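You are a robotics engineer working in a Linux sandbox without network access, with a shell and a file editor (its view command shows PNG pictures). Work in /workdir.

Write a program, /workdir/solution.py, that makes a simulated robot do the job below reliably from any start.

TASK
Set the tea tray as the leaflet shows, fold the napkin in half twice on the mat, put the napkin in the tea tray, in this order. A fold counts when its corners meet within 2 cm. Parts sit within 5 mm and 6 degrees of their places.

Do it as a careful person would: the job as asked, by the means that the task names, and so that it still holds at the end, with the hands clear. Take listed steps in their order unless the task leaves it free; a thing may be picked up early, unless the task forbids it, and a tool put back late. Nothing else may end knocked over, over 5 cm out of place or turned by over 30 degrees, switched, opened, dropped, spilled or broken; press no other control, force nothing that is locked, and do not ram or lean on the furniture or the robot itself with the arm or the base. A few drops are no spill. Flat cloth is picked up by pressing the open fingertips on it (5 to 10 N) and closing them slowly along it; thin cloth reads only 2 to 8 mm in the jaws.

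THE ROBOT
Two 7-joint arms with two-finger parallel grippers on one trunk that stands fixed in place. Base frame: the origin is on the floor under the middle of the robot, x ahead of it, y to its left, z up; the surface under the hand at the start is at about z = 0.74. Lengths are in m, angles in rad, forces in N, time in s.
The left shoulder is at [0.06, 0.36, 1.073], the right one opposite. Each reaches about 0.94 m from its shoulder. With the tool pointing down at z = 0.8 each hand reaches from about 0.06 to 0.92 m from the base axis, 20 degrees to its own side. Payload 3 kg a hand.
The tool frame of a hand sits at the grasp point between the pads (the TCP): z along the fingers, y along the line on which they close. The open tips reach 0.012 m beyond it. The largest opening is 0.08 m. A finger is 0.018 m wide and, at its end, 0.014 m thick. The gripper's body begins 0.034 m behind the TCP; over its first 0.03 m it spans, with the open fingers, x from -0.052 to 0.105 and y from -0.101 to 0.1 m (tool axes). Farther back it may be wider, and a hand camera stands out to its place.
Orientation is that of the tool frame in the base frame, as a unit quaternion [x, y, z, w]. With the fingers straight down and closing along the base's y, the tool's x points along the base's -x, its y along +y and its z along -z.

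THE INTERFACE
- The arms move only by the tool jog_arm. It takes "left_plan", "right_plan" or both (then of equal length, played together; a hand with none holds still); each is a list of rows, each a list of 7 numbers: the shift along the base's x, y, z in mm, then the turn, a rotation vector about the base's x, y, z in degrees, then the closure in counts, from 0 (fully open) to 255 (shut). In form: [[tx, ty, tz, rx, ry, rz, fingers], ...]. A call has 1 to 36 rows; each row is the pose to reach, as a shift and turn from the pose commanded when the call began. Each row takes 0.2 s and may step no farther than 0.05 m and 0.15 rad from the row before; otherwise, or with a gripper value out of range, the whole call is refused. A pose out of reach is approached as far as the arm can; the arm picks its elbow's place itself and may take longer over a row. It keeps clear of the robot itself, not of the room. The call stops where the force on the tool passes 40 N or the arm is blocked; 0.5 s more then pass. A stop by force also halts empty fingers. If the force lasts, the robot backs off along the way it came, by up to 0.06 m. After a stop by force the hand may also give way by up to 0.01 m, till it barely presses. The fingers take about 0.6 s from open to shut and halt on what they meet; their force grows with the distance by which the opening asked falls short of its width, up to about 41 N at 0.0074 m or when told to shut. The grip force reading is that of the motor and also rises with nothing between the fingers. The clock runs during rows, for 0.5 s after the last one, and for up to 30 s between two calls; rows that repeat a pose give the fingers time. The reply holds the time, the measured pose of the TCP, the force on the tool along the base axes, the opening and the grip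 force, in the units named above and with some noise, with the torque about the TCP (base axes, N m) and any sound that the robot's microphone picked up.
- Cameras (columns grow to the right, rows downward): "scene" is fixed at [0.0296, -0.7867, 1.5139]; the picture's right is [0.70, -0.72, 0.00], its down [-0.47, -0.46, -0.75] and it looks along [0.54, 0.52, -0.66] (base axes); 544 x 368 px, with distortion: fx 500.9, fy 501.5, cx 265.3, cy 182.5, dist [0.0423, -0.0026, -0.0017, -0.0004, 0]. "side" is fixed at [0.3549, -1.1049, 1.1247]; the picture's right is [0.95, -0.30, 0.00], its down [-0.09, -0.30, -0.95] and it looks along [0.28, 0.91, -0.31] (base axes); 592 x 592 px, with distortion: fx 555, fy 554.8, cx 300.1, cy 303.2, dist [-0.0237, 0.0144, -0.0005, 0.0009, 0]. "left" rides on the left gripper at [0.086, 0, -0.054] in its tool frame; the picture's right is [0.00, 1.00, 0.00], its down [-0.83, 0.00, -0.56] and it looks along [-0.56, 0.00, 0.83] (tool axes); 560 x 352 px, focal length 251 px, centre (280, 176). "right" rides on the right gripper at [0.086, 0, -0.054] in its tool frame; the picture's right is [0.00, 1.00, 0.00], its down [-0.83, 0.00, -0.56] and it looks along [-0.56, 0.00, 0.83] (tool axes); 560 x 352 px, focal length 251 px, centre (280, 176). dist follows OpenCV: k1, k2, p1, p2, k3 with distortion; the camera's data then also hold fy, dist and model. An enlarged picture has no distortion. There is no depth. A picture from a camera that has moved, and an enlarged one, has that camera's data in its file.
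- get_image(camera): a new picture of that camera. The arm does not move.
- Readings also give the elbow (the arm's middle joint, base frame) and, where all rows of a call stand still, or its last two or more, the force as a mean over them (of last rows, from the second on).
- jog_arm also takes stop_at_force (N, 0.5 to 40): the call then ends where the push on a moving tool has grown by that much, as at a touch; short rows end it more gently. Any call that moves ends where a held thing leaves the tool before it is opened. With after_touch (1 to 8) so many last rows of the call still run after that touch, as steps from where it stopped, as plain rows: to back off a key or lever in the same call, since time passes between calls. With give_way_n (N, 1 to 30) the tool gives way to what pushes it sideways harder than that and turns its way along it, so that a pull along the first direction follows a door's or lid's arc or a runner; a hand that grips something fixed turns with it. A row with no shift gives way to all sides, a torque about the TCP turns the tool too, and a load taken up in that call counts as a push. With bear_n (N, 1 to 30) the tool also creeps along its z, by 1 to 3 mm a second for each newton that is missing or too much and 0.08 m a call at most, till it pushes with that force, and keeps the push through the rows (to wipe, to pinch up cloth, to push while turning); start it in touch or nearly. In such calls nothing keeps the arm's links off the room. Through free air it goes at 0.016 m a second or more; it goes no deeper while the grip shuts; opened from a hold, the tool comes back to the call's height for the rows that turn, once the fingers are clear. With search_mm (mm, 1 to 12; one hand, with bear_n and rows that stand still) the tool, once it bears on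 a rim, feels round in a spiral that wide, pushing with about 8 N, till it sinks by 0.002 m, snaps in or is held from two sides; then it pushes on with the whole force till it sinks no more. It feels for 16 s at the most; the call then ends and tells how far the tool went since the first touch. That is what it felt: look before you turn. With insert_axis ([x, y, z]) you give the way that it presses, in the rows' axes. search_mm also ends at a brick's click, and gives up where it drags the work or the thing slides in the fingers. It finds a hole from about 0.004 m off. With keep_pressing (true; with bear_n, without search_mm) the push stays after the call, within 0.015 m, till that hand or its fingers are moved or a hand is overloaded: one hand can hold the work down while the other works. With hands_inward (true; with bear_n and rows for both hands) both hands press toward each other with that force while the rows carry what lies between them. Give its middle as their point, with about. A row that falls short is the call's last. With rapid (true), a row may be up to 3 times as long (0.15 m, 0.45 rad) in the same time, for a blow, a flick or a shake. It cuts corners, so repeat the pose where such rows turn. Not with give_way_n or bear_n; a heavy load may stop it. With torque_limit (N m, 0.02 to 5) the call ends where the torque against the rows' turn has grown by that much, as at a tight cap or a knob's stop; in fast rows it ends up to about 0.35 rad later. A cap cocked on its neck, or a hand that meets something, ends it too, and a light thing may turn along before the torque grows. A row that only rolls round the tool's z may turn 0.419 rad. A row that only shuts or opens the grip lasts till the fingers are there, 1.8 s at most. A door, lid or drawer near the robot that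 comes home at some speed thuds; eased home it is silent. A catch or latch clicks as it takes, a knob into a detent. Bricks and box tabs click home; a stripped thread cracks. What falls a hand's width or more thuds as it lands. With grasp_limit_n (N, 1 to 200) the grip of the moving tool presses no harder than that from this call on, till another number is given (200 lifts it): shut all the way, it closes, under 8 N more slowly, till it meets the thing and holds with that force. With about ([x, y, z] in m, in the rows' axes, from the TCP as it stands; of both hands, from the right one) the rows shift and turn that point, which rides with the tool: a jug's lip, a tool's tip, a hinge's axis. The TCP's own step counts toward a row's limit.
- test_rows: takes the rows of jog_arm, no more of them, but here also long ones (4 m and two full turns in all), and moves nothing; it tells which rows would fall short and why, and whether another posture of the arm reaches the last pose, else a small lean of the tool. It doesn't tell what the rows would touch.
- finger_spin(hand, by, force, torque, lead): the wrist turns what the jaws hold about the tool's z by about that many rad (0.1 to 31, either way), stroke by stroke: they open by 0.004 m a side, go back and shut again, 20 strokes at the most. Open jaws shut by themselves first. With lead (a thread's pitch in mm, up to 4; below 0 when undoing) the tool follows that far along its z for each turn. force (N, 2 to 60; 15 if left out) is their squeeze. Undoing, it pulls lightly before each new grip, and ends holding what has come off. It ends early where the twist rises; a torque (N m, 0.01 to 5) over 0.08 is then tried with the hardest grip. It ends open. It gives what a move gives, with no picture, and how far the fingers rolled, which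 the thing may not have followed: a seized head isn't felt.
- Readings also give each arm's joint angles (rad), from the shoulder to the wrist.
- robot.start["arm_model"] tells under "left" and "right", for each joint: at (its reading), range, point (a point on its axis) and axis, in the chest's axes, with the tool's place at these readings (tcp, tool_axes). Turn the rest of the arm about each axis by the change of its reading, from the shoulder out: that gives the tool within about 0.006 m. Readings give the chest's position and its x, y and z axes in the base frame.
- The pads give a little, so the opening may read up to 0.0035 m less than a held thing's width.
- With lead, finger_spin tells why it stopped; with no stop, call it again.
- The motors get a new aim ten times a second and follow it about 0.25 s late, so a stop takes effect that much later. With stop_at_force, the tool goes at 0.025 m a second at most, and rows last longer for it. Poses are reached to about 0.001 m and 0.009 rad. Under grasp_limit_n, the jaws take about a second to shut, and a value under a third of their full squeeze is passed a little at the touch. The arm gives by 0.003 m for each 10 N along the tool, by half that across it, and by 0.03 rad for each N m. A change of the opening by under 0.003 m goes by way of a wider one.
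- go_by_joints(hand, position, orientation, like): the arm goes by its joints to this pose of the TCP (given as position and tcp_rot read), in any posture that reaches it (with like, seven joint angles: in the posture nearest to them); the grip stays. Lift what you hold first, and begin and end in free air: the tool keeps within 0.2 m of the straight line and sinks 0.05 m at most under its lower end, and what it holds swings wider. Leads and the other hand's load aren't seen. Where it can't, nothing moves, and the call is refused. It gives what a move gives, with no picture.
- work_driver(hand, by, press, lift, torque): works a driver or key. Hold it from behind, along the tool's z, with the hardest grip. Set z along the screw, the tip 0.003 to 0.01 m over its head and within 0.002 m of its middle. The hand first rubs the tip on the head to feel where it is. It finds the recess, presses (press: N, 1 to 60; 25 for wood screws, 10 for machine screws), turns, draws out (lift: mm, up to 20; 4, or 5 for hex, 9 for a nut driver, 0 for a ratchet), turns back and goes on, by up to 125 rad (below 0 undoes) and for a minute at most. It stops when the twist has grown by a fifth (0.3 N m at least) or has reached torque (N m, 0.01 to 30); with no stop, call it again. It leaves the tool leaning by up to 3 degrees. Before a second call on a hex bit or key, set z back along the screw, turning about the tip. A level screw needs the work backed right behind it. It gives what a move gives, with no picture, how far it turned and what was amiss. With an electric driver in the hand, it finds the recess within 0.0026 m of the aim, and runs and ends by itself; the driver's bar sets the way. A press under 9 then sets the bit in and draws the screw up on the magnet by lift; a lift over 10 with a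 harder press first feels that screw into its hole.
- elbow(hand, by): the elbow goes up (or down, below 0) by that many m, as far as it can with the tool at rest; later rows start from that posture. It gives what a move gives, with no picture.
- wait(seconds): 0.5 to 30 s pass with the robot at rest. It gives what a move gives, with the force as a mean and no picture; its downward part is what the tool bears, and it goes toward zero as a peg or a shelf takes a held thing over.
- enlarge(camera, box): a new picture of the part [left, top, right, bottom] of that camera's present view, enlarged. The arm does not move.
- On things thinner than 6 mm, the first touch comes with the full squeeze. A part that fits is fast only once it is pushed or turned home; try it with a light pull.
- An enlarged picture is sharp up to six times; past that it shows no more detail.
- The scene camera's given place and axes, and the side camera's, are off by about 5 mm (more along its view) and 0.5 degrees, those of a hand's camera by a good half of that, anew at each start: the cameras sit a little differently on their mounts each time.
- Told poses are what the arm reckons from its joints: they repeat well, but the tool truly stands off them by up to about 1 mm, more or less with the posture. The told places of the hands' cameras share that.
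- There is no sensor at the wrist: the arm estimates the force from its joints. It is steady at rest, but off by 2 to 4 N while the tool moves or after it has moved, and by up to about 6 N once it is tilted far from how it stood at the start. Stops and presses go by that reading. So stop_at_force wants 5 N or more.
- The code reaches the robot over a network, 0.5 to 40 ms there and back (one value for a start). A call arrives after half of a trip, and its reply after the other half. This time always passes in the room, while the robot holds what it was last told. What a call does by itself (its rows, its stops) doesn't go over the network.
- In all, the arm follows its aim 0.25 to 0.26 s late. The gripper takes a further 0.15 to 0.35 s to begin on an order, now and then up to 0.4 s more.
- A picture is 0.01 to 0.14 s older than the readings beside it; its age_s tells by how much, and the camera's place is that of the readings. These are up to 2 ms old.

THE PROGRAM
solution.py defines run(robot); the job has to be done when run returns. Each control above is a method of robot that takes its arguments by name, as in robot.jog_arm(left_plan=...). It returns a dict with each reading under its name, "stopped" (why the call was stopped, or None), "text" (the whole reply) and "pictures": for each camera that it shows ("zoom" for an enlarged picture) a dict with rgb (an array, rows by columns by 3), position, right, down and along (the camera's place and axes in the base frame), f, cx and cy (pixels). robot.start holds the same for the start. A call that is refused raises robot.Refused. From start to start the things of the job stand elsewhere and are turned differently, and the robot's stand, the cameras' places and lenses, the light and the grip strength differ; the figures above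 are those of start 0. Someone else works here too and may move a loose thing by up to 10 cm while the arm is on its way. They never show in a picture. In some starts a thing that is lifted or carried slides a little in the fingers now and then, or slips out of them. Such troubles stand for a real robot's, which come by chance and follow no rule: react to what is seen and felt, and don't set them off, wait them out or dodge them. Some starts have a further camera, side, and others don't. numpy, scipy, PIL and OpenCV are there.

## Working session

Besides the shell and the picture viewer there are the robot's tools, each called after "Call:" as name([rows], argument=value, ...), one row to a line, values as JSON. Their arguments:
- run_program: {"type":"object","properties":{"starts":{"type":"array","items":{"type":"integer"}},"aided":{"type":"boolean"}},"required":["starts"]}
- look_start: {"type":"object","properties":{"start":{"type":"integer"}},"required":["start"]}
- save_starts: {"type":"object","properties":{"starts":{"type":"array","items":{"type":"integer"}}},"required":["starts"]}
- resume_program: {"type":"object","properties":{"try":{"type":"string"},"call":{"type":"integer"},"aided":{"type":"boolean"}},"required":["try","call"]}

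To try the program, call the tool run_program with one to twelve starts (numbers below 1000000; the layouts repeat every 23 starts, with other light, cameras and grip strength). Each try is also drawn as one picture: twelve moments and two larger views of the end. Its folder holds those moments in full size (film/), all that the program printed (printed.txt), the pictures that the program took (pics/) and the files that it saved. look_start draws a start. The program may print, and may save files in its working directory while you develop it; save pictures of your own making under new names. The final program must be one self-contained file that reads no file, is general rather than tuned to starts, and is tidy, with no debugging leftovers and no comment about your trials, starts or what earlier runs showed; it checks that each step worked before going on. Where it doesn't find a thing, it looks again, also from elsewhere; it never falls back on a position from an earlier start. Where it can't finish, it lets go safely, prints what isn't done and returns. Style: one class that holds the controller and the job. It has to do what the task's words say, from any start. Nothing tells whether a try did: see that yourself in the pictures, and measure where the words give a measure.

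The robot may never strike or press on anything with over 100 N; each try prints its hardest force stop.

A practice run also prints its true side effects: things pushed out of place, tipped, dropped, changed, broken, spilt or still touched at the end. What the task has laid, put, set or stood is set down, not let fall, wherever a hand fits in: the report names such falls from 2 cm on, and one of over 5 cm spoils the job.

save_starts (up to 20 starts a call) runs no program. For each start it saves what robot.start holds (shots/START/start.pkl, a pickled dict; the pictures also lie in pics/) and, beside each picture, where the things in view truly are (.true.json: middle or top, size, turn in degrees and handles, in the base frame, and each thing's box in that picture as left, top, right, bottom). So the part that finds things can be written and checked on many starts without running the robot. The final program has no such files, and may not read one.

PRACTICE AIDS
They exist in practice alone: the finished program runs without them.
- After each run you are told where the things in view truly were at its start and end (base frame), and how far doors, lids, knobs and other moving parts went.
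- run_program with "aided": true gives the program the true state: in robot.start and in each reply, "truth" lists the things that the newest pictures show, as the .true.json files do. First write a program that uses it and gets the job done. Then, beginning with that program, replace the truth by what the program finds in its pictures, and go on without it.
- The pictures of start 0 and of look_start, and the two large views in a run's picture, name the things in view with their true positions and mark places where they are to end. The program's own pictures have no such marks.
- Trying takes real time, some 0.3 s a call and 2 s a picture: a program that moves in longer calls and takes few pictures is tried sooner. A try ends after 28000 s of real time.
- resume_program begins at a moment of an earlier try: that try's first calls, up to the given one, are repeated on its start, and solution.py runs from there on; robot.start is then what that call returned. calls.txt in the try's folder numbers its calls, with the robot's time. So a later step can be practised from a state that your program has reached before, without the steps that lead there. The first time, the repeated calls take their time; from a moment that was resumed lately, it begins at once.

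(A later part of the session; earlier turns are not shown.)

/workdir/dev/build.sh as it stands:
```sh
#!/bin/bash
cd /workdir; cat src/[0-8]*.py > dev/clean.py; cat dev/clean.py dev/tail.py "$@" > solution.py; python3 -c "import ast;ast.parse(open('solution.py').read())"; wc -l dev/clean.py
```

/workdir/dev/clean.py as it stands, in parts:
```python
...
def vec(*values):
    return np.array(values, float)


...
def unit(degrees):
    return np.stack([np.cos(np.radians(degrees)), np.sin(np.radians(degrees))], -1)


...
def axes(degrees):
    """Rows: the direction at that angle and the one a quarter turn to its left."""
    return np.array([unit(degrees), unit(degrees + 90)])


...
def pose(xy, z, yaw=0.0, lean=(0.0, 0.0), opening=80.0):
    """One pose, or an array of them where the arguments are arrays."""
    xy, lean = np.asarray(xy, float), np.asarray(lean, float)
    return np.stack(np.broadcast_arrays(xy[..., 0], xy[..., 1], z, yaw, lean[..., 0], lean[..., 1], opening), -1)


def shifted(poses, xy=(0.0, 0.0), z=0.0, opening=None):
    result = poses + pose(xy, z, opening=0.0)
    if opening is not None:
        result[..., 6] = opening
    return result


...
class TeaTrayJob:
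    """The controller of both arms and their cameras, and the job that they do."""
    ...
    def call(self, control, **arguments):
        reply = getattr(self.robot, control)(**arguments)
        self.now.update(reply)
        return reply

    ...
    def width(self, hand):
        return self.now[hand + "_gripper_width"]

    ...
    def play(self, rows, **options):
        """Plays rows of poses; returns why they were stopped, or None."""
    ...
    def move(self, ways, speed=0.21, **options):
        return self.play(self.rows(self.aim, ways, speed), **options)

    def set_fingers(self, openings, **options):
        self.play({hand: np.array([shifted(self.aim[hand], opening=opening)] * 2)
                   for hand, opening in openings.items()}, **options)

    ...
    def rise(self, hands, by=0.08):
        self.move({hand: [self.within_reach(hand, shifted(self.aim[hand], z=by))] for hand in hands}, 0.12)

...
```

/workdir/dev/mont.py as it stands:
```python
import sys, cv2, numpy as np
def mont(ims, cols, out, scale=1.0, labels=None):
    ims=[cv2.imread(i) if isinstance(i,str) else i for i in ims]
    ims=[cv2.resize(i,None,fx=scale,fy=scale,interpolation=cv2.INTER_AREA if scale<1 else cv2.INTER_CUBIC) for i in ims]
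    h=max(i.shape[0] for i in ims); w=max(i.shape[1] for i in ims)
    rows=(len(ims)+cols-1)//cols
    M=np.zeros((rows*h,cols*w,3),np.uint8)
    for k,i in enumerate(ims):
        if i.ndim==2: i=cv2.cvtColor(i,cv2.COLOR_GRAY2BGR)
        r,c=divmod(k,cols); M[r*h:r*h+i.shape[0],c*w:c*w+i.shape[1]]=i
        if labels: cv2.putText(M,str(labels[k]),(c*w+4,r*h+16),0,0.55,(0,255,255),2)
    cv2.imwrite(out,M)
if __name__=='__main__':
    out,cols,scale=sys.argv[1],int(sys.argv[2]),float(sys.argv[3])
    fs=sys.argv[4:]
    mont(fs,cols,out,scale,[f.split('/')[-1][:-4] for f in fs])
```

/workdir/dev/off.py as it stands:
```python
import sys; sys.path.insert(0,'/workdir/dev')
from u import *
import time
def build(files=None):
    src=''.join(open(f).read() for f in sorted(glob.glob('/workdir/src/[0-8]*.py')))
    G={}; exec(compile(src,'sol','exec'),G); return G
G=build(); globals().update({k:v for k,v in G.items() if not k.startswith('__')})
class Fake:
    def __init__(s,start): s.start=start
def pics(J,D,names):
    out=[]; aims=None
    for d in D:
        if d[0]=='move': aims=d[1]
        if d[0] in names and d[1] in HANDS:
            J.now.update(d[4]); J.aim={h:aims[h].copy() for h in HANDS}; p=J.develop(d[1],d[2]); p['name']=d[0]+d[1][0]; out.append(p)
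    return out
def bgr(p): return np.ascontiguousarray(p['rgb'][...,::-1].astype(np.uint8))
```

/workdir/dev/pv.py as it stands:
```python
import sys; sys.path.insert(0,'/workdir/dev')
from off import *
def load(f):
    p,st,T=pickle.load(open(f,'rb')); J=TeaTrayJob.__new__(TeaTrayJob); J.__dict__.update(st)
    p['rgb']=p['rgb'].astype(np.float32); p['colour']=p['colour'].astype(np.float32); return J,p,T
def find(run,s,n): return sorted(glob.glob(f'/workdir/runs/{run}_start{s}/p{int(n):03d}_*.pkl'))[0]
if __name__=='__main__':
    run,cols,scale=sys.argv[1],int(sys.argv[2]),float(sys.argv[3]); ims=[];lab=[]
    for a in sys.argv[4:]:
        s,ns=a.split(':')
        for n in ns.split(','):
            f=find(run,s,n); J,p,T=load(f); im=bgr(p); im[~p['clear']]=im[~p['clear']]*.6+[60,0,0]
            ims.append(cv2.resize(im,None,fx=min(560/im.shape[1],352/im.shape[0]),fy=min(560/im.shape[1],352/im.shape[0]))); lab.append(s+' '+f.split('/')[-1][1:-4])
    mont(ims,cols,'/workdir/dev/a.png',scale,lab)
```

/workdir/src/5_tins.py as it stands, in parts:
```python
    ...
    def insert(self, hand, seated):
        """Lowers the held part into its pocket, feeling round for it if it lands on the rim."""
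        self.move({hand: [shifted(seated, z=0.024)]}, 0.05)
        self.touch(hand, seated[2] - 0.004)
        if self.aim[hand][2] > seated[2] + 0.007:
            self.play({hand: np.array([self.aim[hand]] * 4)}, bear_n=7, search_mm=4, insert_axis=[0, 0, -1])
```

```bash
cd /workdir; F='joints allow\|head pan\|stops so far'; G='-> \(pick\|follow_tray\|update_part\) True\|# *[0-9]* *update_part\|plan_carry\|relay_spot\|seat_search\|_survey'; echo == 2;  grep -v "$F" runs/043_start2/log.txt | grep -v -e "$G" | cut -c1-170 | sed -n '16,50p'; echo == 21; grep -v "$F" runs/043_start21/log.txt | grep -v -e "$G" | cut -c1-170 | sed -n '1,24p'; echo == 14;  grep -v "$F" runs/043_start14/log.txt | grep -v -e "$G" | cut -c1-170 | tail -32 | grep -v '^    \(  \)*[~^]'; echo == 17;  grep -v "$F" runs/043_start17/log.txt | grep -v -e "$G" | cut -c1-170 | tail -32| grep -v '^    \(  \)*[~^]'
```

```text
== 2
                pic p013_seat_pick right 
              -> update_part False
                pic p014_seat_pick right 
              -> update_part False
            -> pick False
  61.9 #42     search [] 
  68.7 #48     pick [right, sugar tin, [0.7635, -0.435, 0.775, -22.5, -4.6194, 1.9134, 71.0]] 
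                pic p019_seat_pick right 
  77.4 #53     put [right, sugar tin, [0.0200, -5.0000], [0.606, 0.104, 0.743]] 
  87.4 #58     pick [left, sugar tin, [0.606, 0.104, 0.786, -45.0, 0.0, -0.0, 71.0]] 
                pic p020_seat_pick left 
  95.5 #63     put [left, sugar tin, [0.0120, 0.0000], [0.8439, 0.3899, 0.746]] 
                pic p021_seat_put left 
  98.6 #65       follow_tray [<pic>] 
 100.9 #67       insert [left, [0.8423, 0.3918, 0.789, -30.0, 0.0, 0.0, 0.0]] 
                pic p022_seat_put left 
 124.5 #74     pick [left, sugar tin, [0.8322, 0.3987, 0.789, -60.0, -2.5, 4.3301, 71.0]] 
                pic p023_seat_pick left 
            -> pick False
 126.9 #76     pick [left, sugar tin, [0.8234, 0.3874, 0.789, -75.0, -1.2941, 4.8296, 71.0]] 
                pic p024_seat_pick left 
            -> pick False
 128.5 #78     pick [left, sugar tin, [0.8165, 0.3927, 0.789, -75.0, -1.2941, 4.8296, 71.0]] 
                pic p025_seat_pick left 
            -> pick False
 129.5 #80     pick [left, sugar tin, [0.8231, 0.3872, 0.789, -75.0, -1.2941, 4.8296, 71.0]] 
                pic p026_seat_pick left 
            -> pick False
 137.2 #86     pick [left, sugar tin, [0.8287, 0.387, 0.789, -75.0, -1.2941, 4.8296, 71.0]] 
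                pic p027_seat_pick left 
            -> pick False
 138.7 #88     pick [left, sugar tin, [0.8322, 0.398, 0.789, -75.0, -1.2941, 4.8296, 71.0]] 
                pic p028_seat_pick left 
            -> pick False
Traceback (most recent call last):
== 21
   0.0 #0 survey [] 
  10.4 #13 set_tray [] 
  10.4 #13   seat [tea caddy] 
  10.4 #13     pick [right, tea caddy, [0.5274, -0.4883, 0.793, 172.5, -0.0, 0.0, 75.0]] 
                pic p009_seat_pick right 
  20.1 #18     put [right, tea caddy, [0.0200, 0.0000], [0.61, -0.008, 0.743]] 
  30.7 #23     pick [left, tea caddy, [0.61, -0.008, 0.796, -45.0, 0.0, -0.0, 75.0]] 
                pic p010_seat_pick left 
            -> pick False
  35.6 #25     pick [left, tea caddy, [0.6, -0.0103, 0.796, -45.0, -3.5355, 3.5355, 75.0]] 
                pic p011_seat_pick left 
  40.8 #30     put [left, tea caddy, [0.0200, -5.0000], [0.5515, 0.303, 0.746]] 
  45.2 #33     search [] 
  49.0 #39     pick [left, tea caddy, [0.6104, 0.186, 0.793, 22.5, 0.0, 0.0, 75.0]] 
                pic p016_seat_pick left 
            -> pick False
  53.9 #41     pick [left, tea caddy, [0.5917, 0.1707, 0.793, 30.0, 0.0, 0.0, 75.0]] 
                pic p017_seat_pick left 
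            -> pick False
  55.2 #43     pick [left, tea caddy, [0.587, 0.1624, 0.793, 37.5, 0.0, 0.0, 75.0]] 
                pic p018_seat_pick left 
            -> pick False
  62.4 #49     pick [left, tea caddy, [0.5882, 0.1586, 0.793, 37.5, 0.0, 0.0, 75.0]] 
                pic p019_seat_pick left 
== 14
  File "solution.py", line 889, in run
    self.set_tray()
  File "solution.py", line 911, in g
    try: r=f(s,*a,**k)
           ~^^^^^^^^^^
  File "solution.py", line 684, in set_tray
    self.seat(name)
  File "solution.py", line 911, in g
    try: r=f(s,*a,**k)
           ~^^^^^^^^^^
  File "solution.py", line 712, in seat
    self.put(hand, name, hold, target)
  File "solution.py", line 911, in g
    try: r=f(s,*a,**k)
           ~^^^^^^^^^^
  File "solution.py", line 847, in put
    if not approach(self.within_reach(hand, shifted(above, ahead * unit(above[3])))):
           ~~~~~~~~^^^^^^^^^^^^^^^^^^^^^^^^^^^^^^^^^^^^^^^^^^^^^^^^^^^^^^^^^^^^^^^^^
  File "solution.py", line 840, in approach
    self.travel(goals, 0.18, low)
  File "solution.py", line 300, in travel
    return self.travel({**goals, idle[0]: self.rest(idle[0])}, speed, low, skip)
           ~~~~~~~~~~~^^^^^^^^^^^^^^^^^^^^^^^^^^^^^^^^^^^^^^^^^^^^^^^^^^^^^^^^^^
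  File "solution.py", line 299, in travel
    raise RuntimeError("there is no clear way for the arms")
RuntimeError: there is no clear way for the arms

END 175.8 {tea caddy:[0.7684, -0.5241, 0.746], sugar tin:[0.7035, -0.529, 0.746], milk powder tin:[0.6398, -0.5389, 0.746], enamel cup:[0.5027, 0.3221, 0.74]} [0.6623, -0
== 17
  77.6 #42     search [] 
  82.5 #48     pick [right, sugar tin, [0.7404, -0.5353, 0.778, 7.5, 0.0, 0.0, 71.0]] 
                pic p019_seat_pick right 
  91.4 #53     put [right, sugar tin, [0.0200, 0.0000], [0.606, 0.0, 0.743]] 
 101.1 #58     pick [left, sugar tin, [0.606, 0.0, 0.786, -90.0, -0.0, 5.0, 71.0]] 
                pic p020_seat_pick left 
              -> update_part False
                pic p021_seat_pick left 
              -> update_part False
            -> pick False
 104.6 #61     search [] 
Traceback (most recent call last):
  File "solution.py", line 940, in run
    try: job.run()
         ~~~~~~~^^
  File "solution.py", line 889, in run
    self.set_tray()
  File "solution.py", line 911, in g
    try: r=f(s,*a,**k)
           ~^^^^^^^^^^
  File "solution.py", line 684, in set_tray
    self.seat(name)
  File "solution.py", line 911, in g
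    try: r=f(s,*a,**k)
           ~^^^^^^^^^^
  File "solution.py", line 710, in seat
    raise RuntimeError(f"the {name} is out of reach")
RuntimeError: the sugar tin is out of reach

END 109.6 {tea caddy:[0.7782, 0.3867, 0.746], sugar tin:[0.9476, -0.2575, 0.74], milk powder tin:[0.5919, -0.5451, 0.743], enamel cup:[0.795, -0.443, 0.743]} [0.705, 0.31
```

```bash
cd /workdir; python3 dev/pv.py 043 3 1 2:21,22,23 21:10,11,16 17:19,20,21 7:10,11,17;  F='joints allow\|head pan\|stops so far'; grep -v "$F" runs/043_start17/log.txt | cut -c1-200 | sed -n '12,45p'; sed -n '67,74p' runs/043_start2/calls.txt | cut -c1-300
```

```text
  12.2 #13     plan_carry [left, tea caddy, [0.8248, 0.3955, 0.746]] 
            -> plan_carry [-0.0447, [0.0200, 15.0000], [0.4628, -0.3691, 0.793, -157.5, -13.8582, -5.7403, 75.0]]
  12.2 #13     relay_spot [tea caddy] 
            -> relay_spot [0.586, 0.0, 0.743]
  12.2 #13     plan_carry [left, tea caddy, [0.586, 0.0, 0.743]] 
            -> plan_carry [-0.0447, [0.0200, 15.0000], [0.4628, -0.3691, 0.793, -157.5, -13.8582, -5.7403, 75.0]]
  12.2 #13     plan_carry [right, tea caddy, [0.586, 0.0, 0.743]] 
            -> plan_carry [0.0200, [0.0200, 5.0000], [0.4628, -0.3691, 0.793, 172.5, -4.9572, 0.6526, 75.0]]
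  12.2 #13     pick [right, tea caddy, [0.4628, -0.3691, 0.793, 172.5, -4.9572, 0.6526, 75.0]] 
                pic p009_seat_pick right 
  17.7 #15       update_part [<pic>, tea caddy] 
              -> update_part True
            -> pick True
  22.6 #18     put [right, tea caddy, [0.0200, 5.0000], [0.586, 0.0, 0.743]] 
  34.4 #23     plan_carry [left, tea caddy, [0.8248, 0.3955, 0.746]] 
            -> plan_carry [0.0200, [0.0200, 0.0000], [0.586, 0.0, 0.796, -45.0, 0.0, -0.0, 75.0]]
  34.4 #23     pick [left, tea caddy, [0.586, 0.0, 0.796, -45.0, 0.0, -0.0, 75.0]] 
                pic p010_seat_pick left 
  39.3 #25       update_part [<pic>, tea caddy] 
              -> update_part True
            -> pick True
  43.4 #28     put [left, tea caddy, [0.0200, 0.0000], [0.8248, 0.3955, 0.746]] 
                pic p011_seat_put left 
  46.9 #30       follow_tray [<pic>] 
              -> follow_tray True
  49.2 #32       insert [left, [0.8239, 0.3977, 0.799, -45.0, 0.0, 0.0, 0.0]] 
                pic p012_seat_put left 
  73.8 #39       update_part [<pic>, tea caddy] 
              -> update_part True
  73.8 #39   seat [sugar tin] 
  73.8 #39     plan_carry [left, sugar tin, [0.8139, 0.3334, 0.746]] 
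            -> plan_carry [-0.2271, [0.0160, 40.0000], [0.74, -0.5304, 0.782, -52.5, 24.3505, -31.7341, 71.0]]
  73.8 #39     relay_spot [sugar tin] 
            -> relay_spot [0.606, 0.0, 0.743]
67 100.9 s jog_arm
68 102.0 s jog_arm
69 103.0 s jog_arm
70 120.1 s jog_arm
71 122.2 s jog_arm
72 123.6 s jog_arm
73 124.5 s jog_arm
74 124.5 s enlarge
```

View /workdir/dev/a.png

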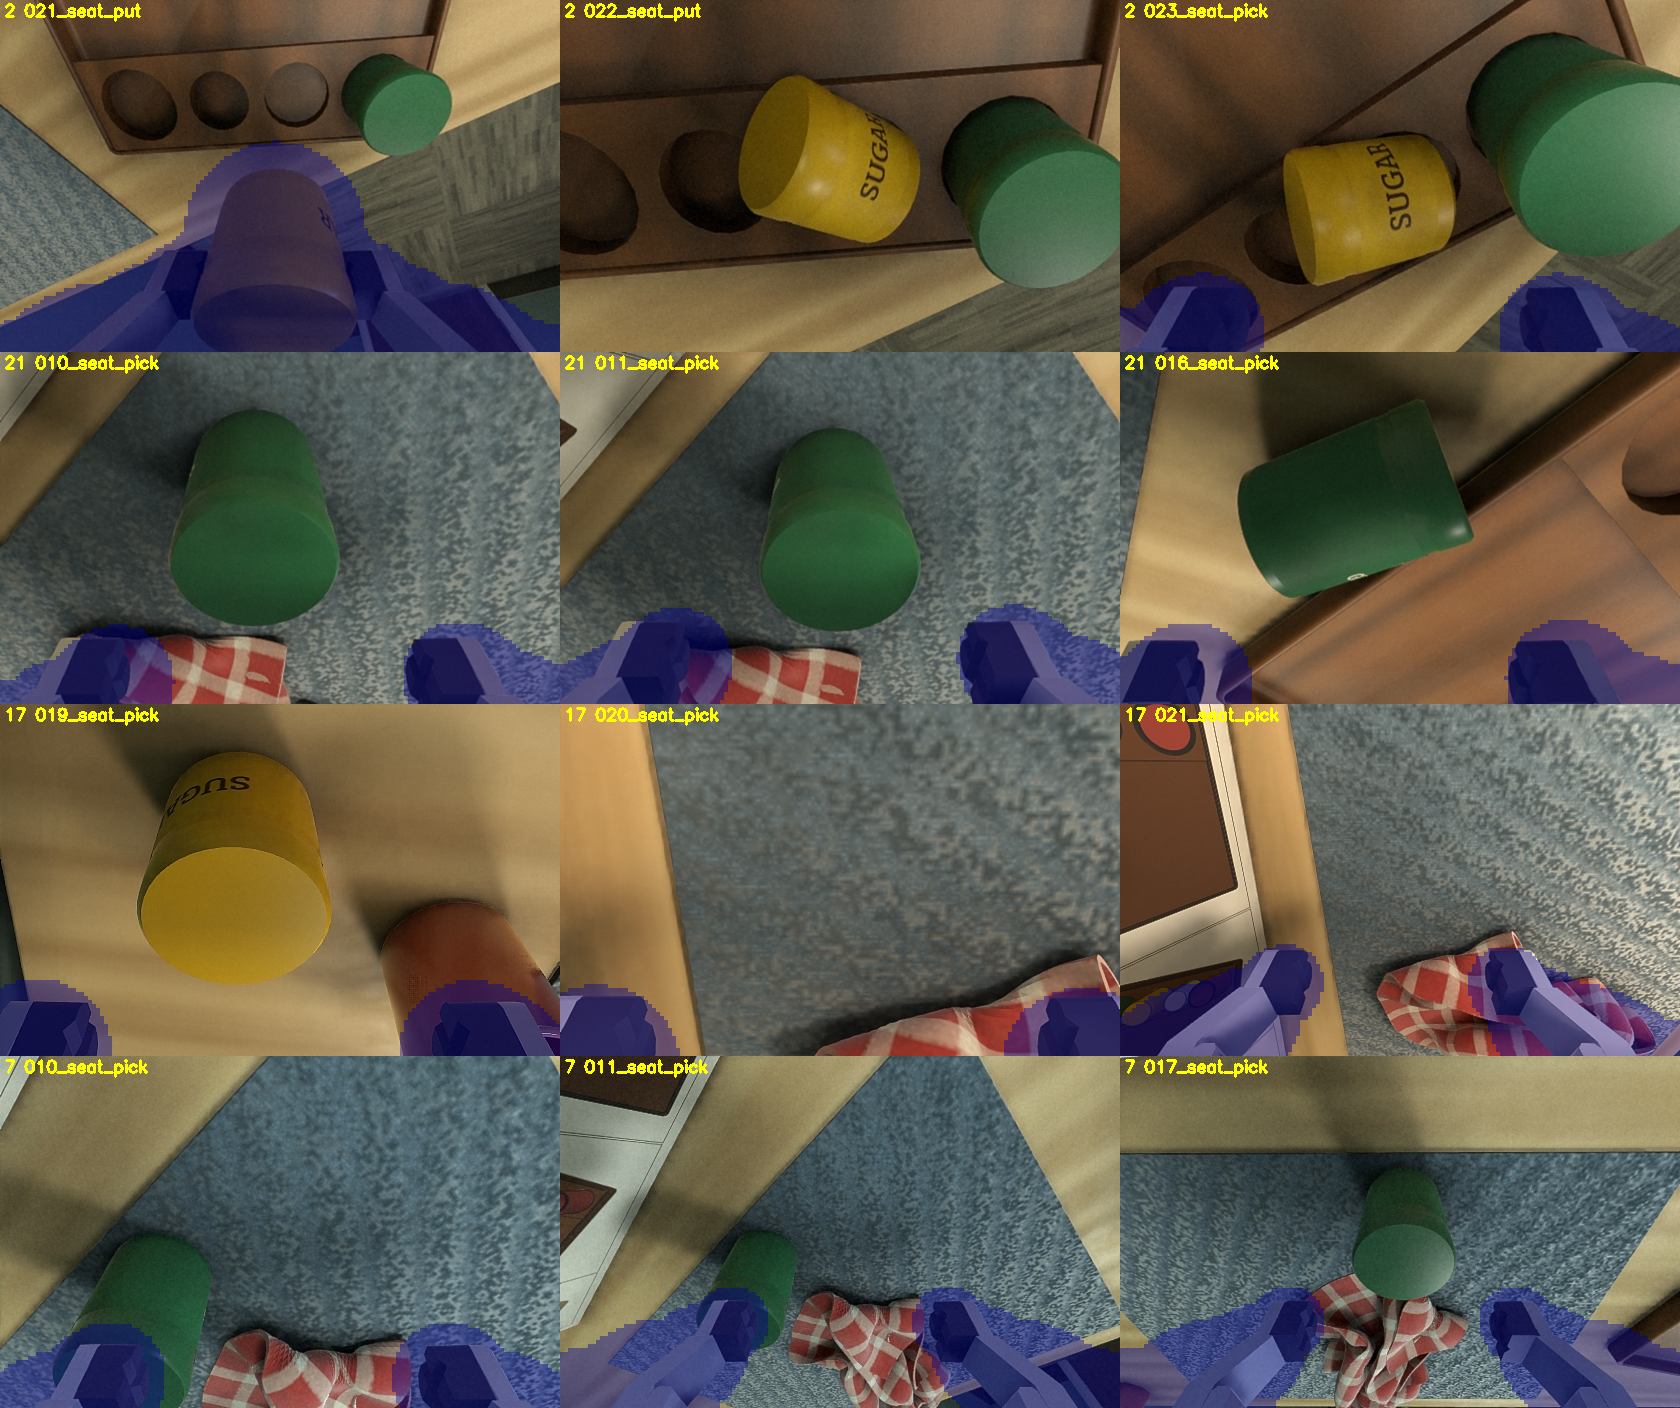

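```bash
cd /workdir; grep -n "" runs/043_start21/log.txt | sed -n '40,62p' | cut -c1-330; echo; grep -n -A16 "91.4 #53" runs/043_start17/log.txt | cut -c1-330; echo;  grep -n -A10 "100.9 #67" runs/043_start2/log.txt | cut -c1-500; ls runs/043_start21 | grep -v pkl
```

```text
40:  30.7 #23     plan_carry [left, tea caddy, [0.5515, 0.303, 0.746]] 
41:            -> plan_carry [0.0200, [0.0200, 0.0000], [0.61, -0.008, 0.796, -45.0, 0.0, -0.0, 75.0]]
42:  30.7 #23     pick [left, tea caddy, [0.61, -0.008, 0.796, -45.0, 0.0, -0.0, 75.0]] 
43:                . l[0.6101, -0.0078, 0.8559] F[0.0, 0.9, 0.3] w0.0749 g0.1 r[0.4703, -0.3296, 1.12] F[0.7, -0.9, 0.2] w0.0677 g0.0 left joints allow a turn about the tool's z of: [4.014, -2.793] / right joints allow a turn about the tool's z of: [3.665, -3.84]
44:                pic p010_seat_pick left 
45:  35.6 #25       update_part [<pic>, tea caddy] 
46:              -> update_part True
47:            -> pick False
48:  35.6 #25     plan_carry [left, tea caddy, [0.5515, 0.303, 0.746]] 
49:            -> plan_carry [0.0200, [0.0200, -5.0000], [0.6, -0.0103, 0.796, -45.0, -3.5355, 3.5355, 75.0]]
50:  35.6 #25     pick [left, tea caddy, [0.6, -0.0103, 0.796, -45.0, -3.5355, 3.5355, 75.0]] 
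51:                . l[0.5995, -0.0101, 0.8559] F[0.3, -0.4, -0.8] w0.0749 g0.0 left joints allow a turn about the tool's z of: [4.014, -2.793]
52:                pic p011_seat_pick left 
53:  36.7 #27       update_part [<pic>, tea caddy] 
54:              -> update_part True
55:                . l[0.6007, -0.0104, 0.7957] F[0.7, 0.7, -0.2] w0.0749 g0.0 left joints allow a turn about the tool's z of: [4.014, -2.618]
56:                . l[0.6006, -0.0106, 0.796] F[1.7, 0.8, -1.2] w0.0533 g29.9 left joints allow a turn about the tool's z of: [4.014, -2.618]
57:                . l[0.6006, -0.0097, 0.8215] F[0.2, 0.1, -2.1] w0.0533 g29.6 left joints allow a turn about the tool's z of: [4.014, -2.793]
58:            -> pick True
59:  40.8 #30     put [left, tea caddy, [0.0200, -5.0000], [0.5515, 0.303, 0.746]] 
60:                . l[0.5918, 0.2168, 0.9202] F[0.6, 1.9, -0.6] w0.0137 g0.1 left joints allow a turn about the tool's z of: [3.316, -2.618] / stopped in row 10 (left hand): the held thing left the tool; the commanded pose is now the measured one
61:                . l[0.5907, 0.2145, 0.97] F[0.6, 0.7, -1.5] w0.0 g0.1 left joints allow a turn about the tool's z of: [3.142, -2.443]
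62:                . l[0.5923, 0.2163, 0.9706] F[0.0, 1.0, -1.7] w0.0799 g0.1 left joints allow a turn about the tool's z of: [3.142, -2.443]

110:  91.4 #53     put [right, sugar tin, [0.0200, 0.0000], [0.606, 0.0, 0.743]] 
111-                . l[0.4702, 0.3301, 1.1203] F[0.6, 0.6, 1.1] w0.0796 g0.1 r[0.6063, 0.0002, 0.8654] F[1.0, -1.2, -1.7] w0.0488 g25.7 left joints allow a turn about the tool's z of: [3.84, -3.665] / right joints allow a turn about the tool's z of: [2.094, -4.712]
112-                . r[0.606, -0.0006, 0.7964] F[0.3, -1.3, -1.3] w0.0488 g25.8 right joints allow a turn about the tool's z of: [2.094, -4.712]
113-                . r[0.6062, 0.0004, 0.7818] F[0.5, -1.7, 0.2] w0.0488 g25.9 right joints allow a turn about the tool's z of: [2.094, -4.712] / touch
114-                . r[0.6062, 0.0004, 0.7817] F[0.3, -0.9, -0.4] w0.0629 g0.3 right joints allow a turn about the tool's z of: [2.094, -4.712]
115-                . r[0.6056, 0.0005, 0.8554] F[0.6, -1.1, -1.8] w0.0629 g0.0 right joints allow a turn about the tool's z of: [2.094, -4.712]
116- 101.1 #58     plan_carry [left, sugar tin, [0.8156, 0.332, 0.746]] 
117-            -> plan_carry [0.0140, [0.0120, -5.0000], [0.606, 0.0, 0.786, -90.0, -0.0, 5.0, 71.0]]
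118- 101.1 #58     pick [left, sugar tin, [0.606, 0.0, 0.786, -90.0, -0.0, 5.0, 71.0]] 
119-                . l[0.6058, -0.0003, 0.8459] F[0.8, 1.3, 0.8] w0.0716 g0.0 r[0.4701, -0.3299, 1.1214] F[0.6, 0.4, -2.1] w0.0629 g0.0 left joints allow a turn about the tool's z of: [3.142, -3.491] / right joints allow a turn about the tool's z of: [3.665, -3.84]
120-                pic p020_seat_pick left 
121- 104.6 #60       update_part [<pic>, sugar tin] 
122-              -> update_part False
123-                pic p021_seat_pick left 
124- 104.6 #61       update_part [<pic>, sugar tin] 
125-              -> update_part False
126-            -> pick False

134: 100.9 #67       insert [left, [0.8423, 0.3918, 0.789, -30.0, 0.0, 0.0, 0.0]] 
135-                  . l[0.8461, 0.3919, 0.8303] F[-3.6, -0.7, 3.9] w0.0495 g27.7 left joints allow a turn about the tool's z of: [3.316, -2.793] / stops so far: 1, the hardest at 44 N / stopped in row 2 (left hand): the force on the tool passed its limit at 44 N (the readings are from after the stop); the commanded pose is now the measured one
136-                  . l[0.8468, 0.3915, 0.8299] F[-2.4, -0.7, 1.6] w0.0495 g28.1 left joints allow a turn about the tool's z of: [3.316, -2.793] / stops so far: 1, the hardest at 44 N / touch
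137-                  . l[0.8461, 0.3921, 0.8299] F[0.7, -0.3, 6.1] w0.0495 g27.8 left joints allow a turn about the tool's z of: [3.316, -2.793] / the left tool went since the first touch: [-0.0005, 0.0, -0.0002] / stops so far: 1, the hardest at 44 N
138-                . l[0.8461, 0.3926, 0.8298] F[-0.3, -1.3, 1.0] w0.0628 g0.0 left joints allow a turn about the tool's z of: [3.316, -2.793] / stops so far: 1, the hardest at 44 N
139-                . l[0.845, 0.3905, 0.902] F[-0.5, 0.0, 0.3] w0.0628 g0.0 left joints allow a turn about the tool's z of: [3.316, -2.793] / stops so far: 1, the hardest at 44 N
140-                . l[0.8469, 0.3922, 0.9052] F[-1.1, -0.1, 0.4] w0.0796 g0.0 left joints allow a turn about the tool's z of: [3.316, -2.793] / stops so far: 1, the hardest at 44 N
141-                pic p022_seat_put left 
142- 124.5 #74       update_part [<pic>, sugar tin] 
143-              -> update_part True
144- 124.5 #74     plan_carry [left, sugar tin, [0.8423, 0.3918, 0.746]] 
calls.txt
film
film.png
log.txt
pics
printed.txt
solution.py
```

```bash
cd /workdir; python3 dev/pv.py 043 2 1 17:22,23,24,25; python3 - <<'E'
import sys; sys.path.insert(0,'/workdir/dev')
from pv import *
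for n in (19,20,21,22,23,24,25):
    J,p,T=load(find('043',17,n)); print(n,T['sugar tin'], J.now['right_position'])
J,p,T=load(find('043',2,21)); print(J.parts)
E
ls runs/043_start17/film; cat runs/043_start17/printed.txt | tail -5
```

```text
19 {'name': 'sugar tin', 'centre': [0.743, -0.543, 0.767], 'size': [0.051, 0.051, 0.055], 'yaw': -50.0, 'tilt': 0, 'foot_top_z': [0.74, 0.795]} [0.7401, -0.5349, 0.8377]
20 {'name': 'sugar tin', 'centre': [0.467, -0.324, 1.11], 'size': [0.051, 0.051, 0.055], 'yaw': -12.0, 'tilt': 1, 'foot_top_z': [1.082, 1.139]} [0.4701, -0.3299, 1.1214]
21 {'name': 'sugar tin', 'centre': [0.467, -0.324, 1.11], 'size': [0.051, 0.051, 0.055], 'yaw': -12.0, 'tilt': 1, 'foot_top_z': [1.082, 1.138]} [0.4701, -0.3299, 1.1214]
22 {'name': 'sugar tin', 'centre': [0.46, -0.276, 1.158], 'size': [0.051, 0.051, 0.055], 'yaw': -58.0, 'tilt': 14, 'foot_top_z': [1.123, 1.193]} [0.4604, -0.2904, 1.1693]
23 {'name': 'sugar tin', 'centre': [0.46, -0.275, 1.159], 'size': [0.051, 0.051, 0.055], 'yaw': -58.0, 'tilt': 14, 'foot_top_z': [1.124, 1.194]} [0.4604, -0.2904, 1.1693]
24 {'name': 'sugar tin', 'centre': [0.602, -0.275, 1.159], 'size': [0.051, 0.051, 0.055], 'yaw': -57.0, 'tilt': 1, 'foot_top_z': [1.131, 1.187]} [0.6, -0.2895, 1.17]
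25 {'name': 'sugar tin', 'centre': [0.602, -0.275, 1.159], 'size': [0.051, 0.051, 0.055], 'yaw': -57.0, 'tilt': 1, 'foot_top_z': [1.132, 1.187]} [0.6, -0.2895, 1.17]
{'tea caddy': array([0.8165, 0.428 , 0.746 ]), 'sugar tin': array([0.6089, 0.1026, 0.743 ]), 'milk powder tin': array([ 0.8911, -0.4749,  0.74  ]), 'enamel cup': array([ 0.6763, -0.4629,  0.74  ])}
00_0s.png
01_6s.png
02_18s.png
03_28s.png
04_33s.png
05_39s.png
06_69s.png
07_78s.png
08_88s.png
09_96s.png
10_108s.png
11_110s.png
           ~^^^^^^^^^^
  File "solution.py", line 710, in seat
    raise RuntimeError(f"the {name} is out of reach")
RuntimeError: the sugar tin is out of reach
```

View /workdir/dev/a.png

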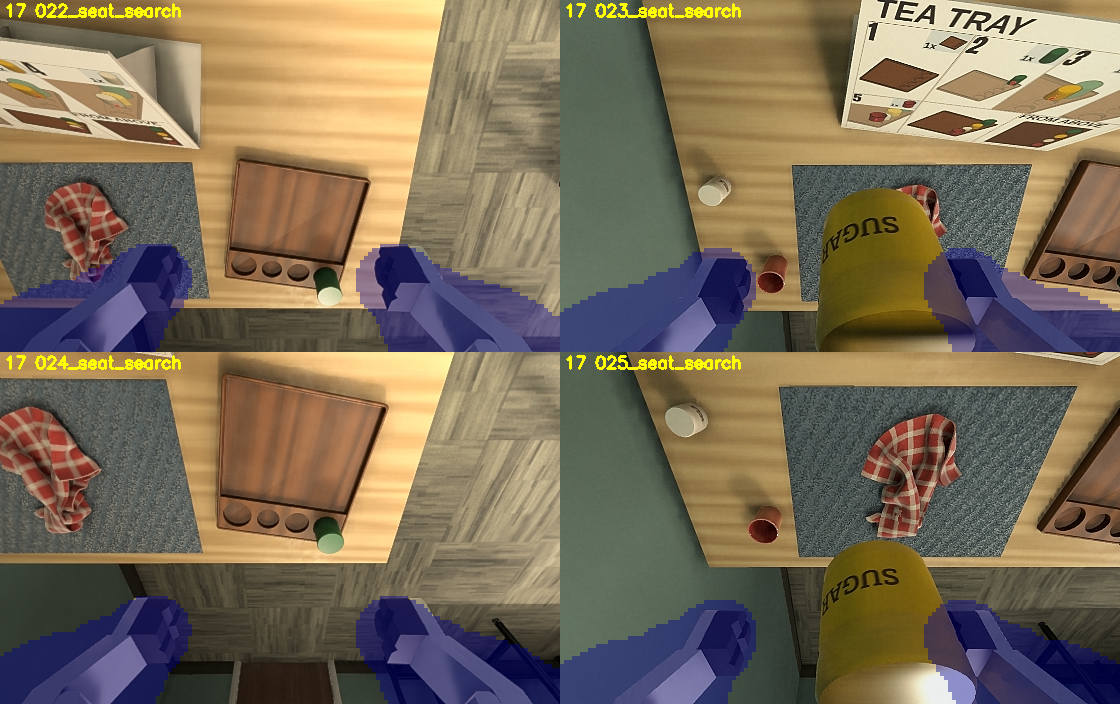

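```bash
cd /workdir; sed -n '48,59p' runs/043_start17/calls.txt; grep -A8 "82.5 #48     pick" runs/043_start17/log.txt | cut -c1-130; cat > dev/x1.py <<'E'
def run(robot):
    J=TeaTrayJob(robot); h='right'
    def st(tag):
        r=robot.get_image(camera=h); t=[t for t in r['truth'] if t['name']=='sugar tin']
        print(tag,r[h+'_position'],r[h+'_gripper_width'],r[h+'_finger_force'],r[h+'_force'],t[0]['centre'],t[0]['tilt'],t[0]['yaw'])
    J.aim[h][6]=0
    st('held'); robot.enlarge(camera=h,box=[130,170,430,352])
    J.set_fingers({h:63}); st('63'); robot.enlarge(camera=h,box=[130,170,430,352])
    J.set_fingers({h:80}); st('80'); robot.enlarge(camera=h,box=[130,170,430,352])
    J.rise([h],0.015); st('up'); robot.enlarge(camera=h,box=[130,170,430,352])
    robot.enlarge(camera='scene',box=[200,80,330,200])
E
dev/build.sh dev/x1.py
```

```text
48 82.5 s get_image
49 87.8 s jog_arm
50 87.8 s enlarge
51 89.4 s jog_arm
52 90.3 s jog_arm
53 91.4 s jog_arm
54 95.5 s jog_arm
55 96.8 s jog_arm
56 98.7 s jog_arm
57 99.8 s jog_arm
58 101.1 s jog_arm
59 104.6 s jog_arm
  82.5 #48     pick [right, sugar tin, [0.7404, -0.5353, 0.778, 7.5, 0.0, 0.0, 71.0]] 
                . r[0.7401, -0.5349, 0.8377] F[-0.2, -0.8, -0.4] w0.0709 g0.1 right joints allow a turn about the tool's z of: [2.
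                pic p019_seat_pick right 
  87.8 #50       update_part [<pic>, sugar tin] 
              -> update_part True
                . r[0.7394, -0.5404, 0.7783] F[0.4, -0.2, 0.3] w0.0709 g0.0 right joints allow a turn about the tool's z of: [2.79
                . r[0.7399, -0.5401, 0.7786] F[0.4, -0.8, -0.1] w0.05 g11.1 right joints allow a turn about the tool's z of: [2.79
                . r[0.74, -0.5405, 0.8021] F[0.7, -0.2, -2.6] w0.0486 g24.9 right joints allow a turn about the tool's z of: [2.79
            -> pick True
893 dev/clean.py
```

Call:
resume_program(try="043_start17", call=56, aided=true)

```text
start 17: the program crashed; ended at 99 s after 1 calls; force stops 0; side effects: tray sugar is still touched; picture: runs/044_start17/film.png
truly, at the start (base frame, m): tea tray middle [0.704, 0.314, 0.751], turned -9.0 degrees; tea caddy middle [0.462, -0.37, 0.776], turned 135.0 degrees; sugar tin middle [0.743, -0.543, 0.767], turned -50.0 degrees; milk powder tin middle [0.592, -0.551, 0.765], turned -152.0 degrees; enamel cup middle [0.798, -0.448, 0.771], turned -68.0 degrees; napkin middle [0.73, -0.151, 0.761], its own corners [[0.795, -0.237, 0.749], [0.752, -0.134, 0.744], [0.699, -0.1, 0.801], [0.698, -0.251, 0.744]], 28% lying open; mat top [0.73, -0.145, 0.743], turned 90.0 degrees; tea tray top [0.666, 0.32, 0.746], turned -9.0 degrees; tea tray leaflet middle [0.395, -0.072, 0.873], turned 83.0 degrees
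truly, at the end (base frame, m): tea tray middle [0.704, 0.316, 0.751], turned -9.0 degrees; tea caddy middle [0.828, 0.397, 0.782], turned 137.0 degrees; sugar tin middle [0.608, 0.0, 0.771], turned -50.0 degrees; milk powder tin middle [0.592, -0.551, 0.765], turned -152.0 degrees; enamel cup middle [0.798, -0.448, 0.771], turned -68.0 degrees; napkin middle [0.73, -0.151, 0.761], its own corners [[0.795, -0.237, 0.749], [0.752, -0.134, 0.744], [0.699, -0.1, 0.801], [0.698, -0.251, 0.744]], 28% lying open; mat top [0.73, -0.145, 0.743], turned 90.0 degrees; tea tray top [0.667, 0.322, 0.746], turned -9.0 degrees; tea tray leaflet middle [0.395, -0.072, 0.873], turned 83.0 degrees
Traceback (most recent call last):
  File "solution.py", line 949, in run
    st('held'); robot.enlarge(camera=h,box=[130,170,430,352])
    ~~^^^^^^^^
  File "solution.py", line 947, in st
    print(tag,r[h+'_position'],r[h+'_gripper_width'],r[h+'_finger_force'],r[h+'_force'],t[0]['centre'],t[0]['tilt'],t[0]['yaw'])
              ~^^^^^^^^^^^^^^^
KeyError: 'right_position'
```

```bash
cd /workdir; sed -i "s/r=robot.get_image(camera=h); t=/J.call('get_image',camera=h); r=J.now; t=/" dev/x1.py; dev/build.sh dev/x1.py
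```

```text
893 dev/clean.py
```

Call:
resume_program(try="043_start17", call=56, aided=true)

```text
start 17: the program ran to its end; ended at 102 s after 12 calls; force stops 0; side effects: tray sugar is still touched; picture: runs/045_start17/film.png
truly, at the start (base frame, m): tea tray middle [0.704, 0.314, 0.751], turned -9.0 degrees; tea caddy middle [0.462, -0.37, 0.776], turned 135.0 degrees; sugar tin middle [0.743, -0.543, 0.767], turned -50.0 degrees; milk powder tin middle [0.592, -0.551, 0.765], turned -152.0 degrees; enamel cup middle [0.798, -0.448, 0.771], turned -68.0 degrees; napkin middle [0.73, -0.151, 0.761], its own corners [[0.795, -0.237, 0.749], [0.752, -0.134, 0.744], [0.699, -0.1, 0.801], [0.698, -0.251, 0.744]], 28% lying open; mat top [0.73, -0.145, 0.743], turned 90.0 degrees; tea tray top [0.666, 0.32, 0.746], turned -9.0 degrees; tea tray leaflet middle [0.395, -0.072, 0.873], turned 83.0 degrees
truly, at the end (base frame, m): tea tray middle [0.704, 0.316, 0.751], turned -9.0 degrees; tea caddy middle [0.828, 0.397, 0.782], turned 137.0 degrees; sugar tin middle [0.606, 0.015, 0.785], turned -50.0 degrees; milk powder tin middle [0.592, -0.551, 0.765], turned -152.0 degrees; enamel cup middle [0.798, -0.448, 0.771], turned -68.0 degrees; napkin middle [0.73, -0.151, 0.761], its own corners [[0.795, -0.237, 0.749], [0.752, -0.134, 0.744], [0.699, -0.1, 0.801], [0.698, -0.251, 0.744]], 28% lying open; mat top [0.73, -0.145, 0.743], turned 90.0 degrees; tea tray top [0.667, 0.322, 0.746], turned -9.0 degrees; tea tray leaflet middle [0.395, -0.072, 0.873], turned 83.0 degrees
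held [0.6061, 0.0004, 0.7816] 0.0488 25.6 [0.5, -1.7, 0.2] [0.608, 0.0, 0.771] 0 -50.0
63 [0.6061, 0.0004, 0.7815] 0.0629 0.0 [0.2, -1.3, -0.2] [0.608, 0.007, 0.771] 1 -50.0
80 [0.6061, 0.0003, 0.7815] 0.0798 0.1 [0.8, -1.5, -0.4] [0.606, 0.015, 0.771] 2 -49.0
up [0.6058, 0.0003, 0.7959] 0.0798 0.1 [0.5, -0.5, -1.7] [0.606, 0.015, 0.785] 1 -50.0
```

```bash
cd /workdir; ls runs/045_start17/pics | grep png; python3 - <<'E'
import sys,glob,cv2; sys.path.insert(0,'/workdir/dev')
from mont import mont
fs=sorted(f for f in glob.glob('/workdir/runs/045_start17/pics/*.png') if 'zoom' in f)
mont([cv2.resize(cv2.imread(f),(700,425)) for f in fs[-5:-1]],2,'/workdir/dev/a.png',1,[f[-15:] for f in fs[-5:-1]])
E
```

```text
070_right.png
071_zoom.png
073_right.png
074_zoom.png
076_right.png
077_zoom.png
080_right.png
081_zoom.png
082_zoom.png
```

View /workdir/dev/a.png

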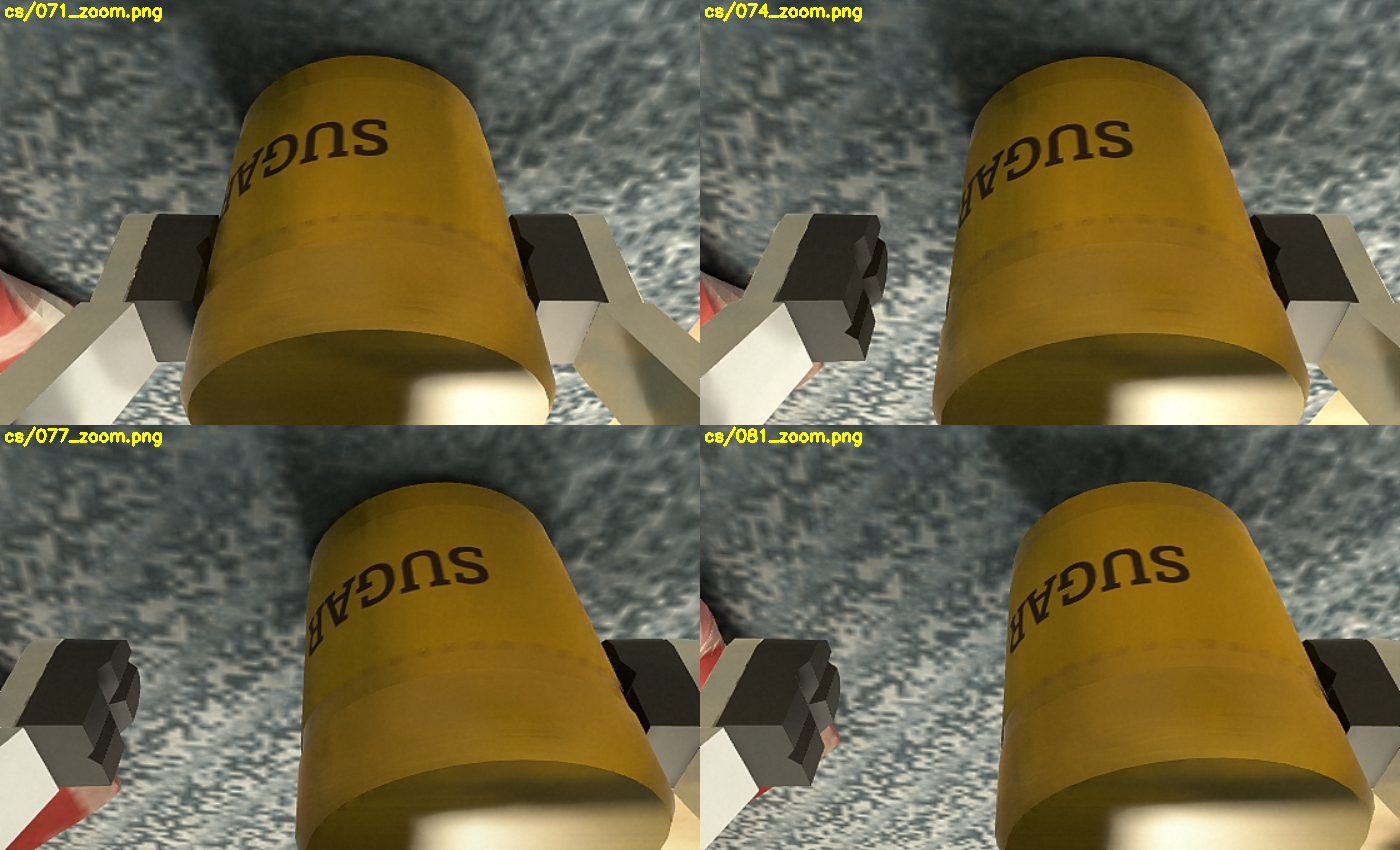

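```bash
cd /workdir; cat > dev/x1.py <<'E'
def run(robot):
    J=TeaTrayJob(robot); h='right'
    def st(tag):
        J.call('get_image',camera=h); r=J.now; t=[t for t in r['truth'] if t['name']=='sugar tin']
        print(tag,r[h+'_position'],r[h+'_gripper_width'],r[h+'_finger_force'],r[h+'_force'],t[0]['centre'],t[0]['tilt'],t[0]['yaw']); return t[0]
    J.aim[h][6]=0; home=J.aim[h].copy()
    J.set_fingers({h:63}); st('63')
    J.set_fingers({h:0},grasp_limit_n=8); st('regrip'); J.set_fingers({h:63}); st('63')
    J.play({h:np.array([J.aim[h]]*5)},bear_n=10); st('press10'); J.move({h:[shifted(home,opening=63)]}); J.set_fingers({h:75}); st('75');J.set_fingers({h:63})
    J.play({h:np.array([J.aim[h]]*8)},bear_n=22); st('press22'); J.move({h:[shifted(home,opening=63)]}); J.set_fingers({h:75}); st('75');J.set_fingers({h:63})
    J.rise([h],0.015); st('up')
E
dev/build.sh dev/x1.py
```

```text
893 dev/clean.py
```

Call:
resume_program(try="043_start17", call=56, aided=true)

```text
start 17: the program ran to its end; ended at 114 s after 20 calls; force stops 0; side effects: none; picture: runs/046_start17/film.png
truly, at the start (base frame, m): tea tray middle [0.704, 0.314, 0.751], turned -9.0 degrees; tea caddy middle [0.462, -0.37, 0.776], turned 135.0 degrees; sugar tin middle [0.743, -0.543, 0.767], turned -50.0 degrees; milk powder tin middle [0.592, -0.551, 0.765], turned -152.0 degrees; enamel cup middle [0.798, -0.448, 0.771], turned -68.0 degrees; napkin middle [0.73, -0.151, 0.761], its own corners [[0.795, -0.237, 0.749], [0.752, -0.134, 0.744], [0.699, -0.1, 0.801], [0.698, -0.251, 0.744]], 28% lying open; mat top [0.73, -0.145, 0.743], turned 90.0 degrees; tea tray top [0.666, 0.32, 0.746], turned -9.0 degrees; tea tray leaflet middle [0.395, -0.072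, 0.873], turned 83.0 degrees
truly, at the end (base frame, m): tea tray middle [0.704, 0.316, 0.751], turned -9.0 degrees; tea caddy middle [0.828, 0.397, 0.782], turned 137.0 degrees; sugar tin middle [0.609, 0.006, 0.771], turned -50.0 degrees; milk powder tin middle [0.592, -0.551, 0.765], turned -152.0 degrees; enamel cup middle [0.798, -0.448, 0.771], turned -68.0 degrees; napkin middle [0.73, -0.151, 0.761], its own corners [[0.795, -0.237, 0.749], [0.752, -0.134, 0.744], [0.699, -0.1, 0.801], [0.698, -0.251, 0.744]], 28% lying open; mat top [0.73, -0.145, 0.743], turned 90.0 degrees; tea tray top [0.667, 0.322, 0.746], turned -9.0 degrees; tea tray leaflet middle [0.395, -0.072, 0.873], turned 83.0 degrees
63 [0.6061, 0.0005, 0.7815] 0.0629 0.5 [0.5, -0.9, -0.5] [0.608, 0.007, 0.771] 1 -49.0
regrip [0.6059, 0.0004, 0.7815] 0.0538 0.1 [0.2, -0.8, -0.1] [0.608, 0.003, 0.771] 1 -50.0
63 [0.606, 0.0002, 0.7814] 0.0629 0.0 [0.8, -0.9, -0.3] [0.607, 0.007, 0.771] 1 -50.0
press10 [0.6063, 0.0027, 0.781] 0.0629 0.7 [-2.4, -1.3, 10.3] [0.608, 0.009, 0.772] 5 -49.0
75 [0.6065, -0.0004, 0.7806] 0.0749 1.0 [-1.0, 0.6, 7.0] [0.608, 0.011, 0.773] 8 -49.0
press22 [0.6066, -0.0007, 0.7637] 0.0633 0.0 [-6.8, -5.2, 22.0] [0.609, 0.006, 0.77] 0 -50.0
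75 [0.6047, -0.0001, 0.7702] 0.0752 0.1 [-0.6, -0.7, -1.1] [0.609, 0.006, 0.771] 0 -50.0
up [0.6045, -0.0003, 0.7852] 0.0633 0.1 [0.0, -1.6, -0.5] [0.609, 0.006, 0.771] 0 -50.0
```

```bash
cd /workdir; cat > dev/x1.py <<'E'
def run(robot):
    J=TeaTrayJob(robot); h='right'; rng=np.random.default_rng(1)
    def st():
        J.call('get_image',camera=h); return [t for t in J.now['truth'] if t['name']=='sugar tin'][0]
    J.aim[h][6]=71; home=J.aim[h].copy(); J.set_fingers({h:80}); t=st()
    for F in (30,14,200):
        out=[]
        for i in range(16):
            c=vec(*t['centre'][:2]); yaw=home[3]+rng.uniform(-30,30); d=rng.choice([.012,.016,.02])
            off=vec(rng.uniform(-.002,.002),np.clip(rng.uniform(-.005,.005),-.005,.005))@axes(yaw)
            g=pose(c+off,.795-d,yaw,opening=71); J.move({h:[g]})
            J.play({h:np.array([shifted(g,opening=0)]*4)},grasp_limit_n=F); w=J.width(h); f=J.now[h+'_finger_force']
            J.set_fingers({h:75}); t=st(); e=(vec(*t['centre'][:2])-g[:2])@unit(yaw+90)
            out.append(f"{w*1000:.1f}/{f:.0f}/{e*1000:.0f}")
            if abs(e)>.007:
                J.play({h:np.array([J.aim[h]]*6)},bear_n=15); J.move({h:[shifted(g,opening=75)]}); t=st()
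        print(F,*out)
E
dev/build.sh dev/x1.py
```

```text
893 dev/clean.py
```

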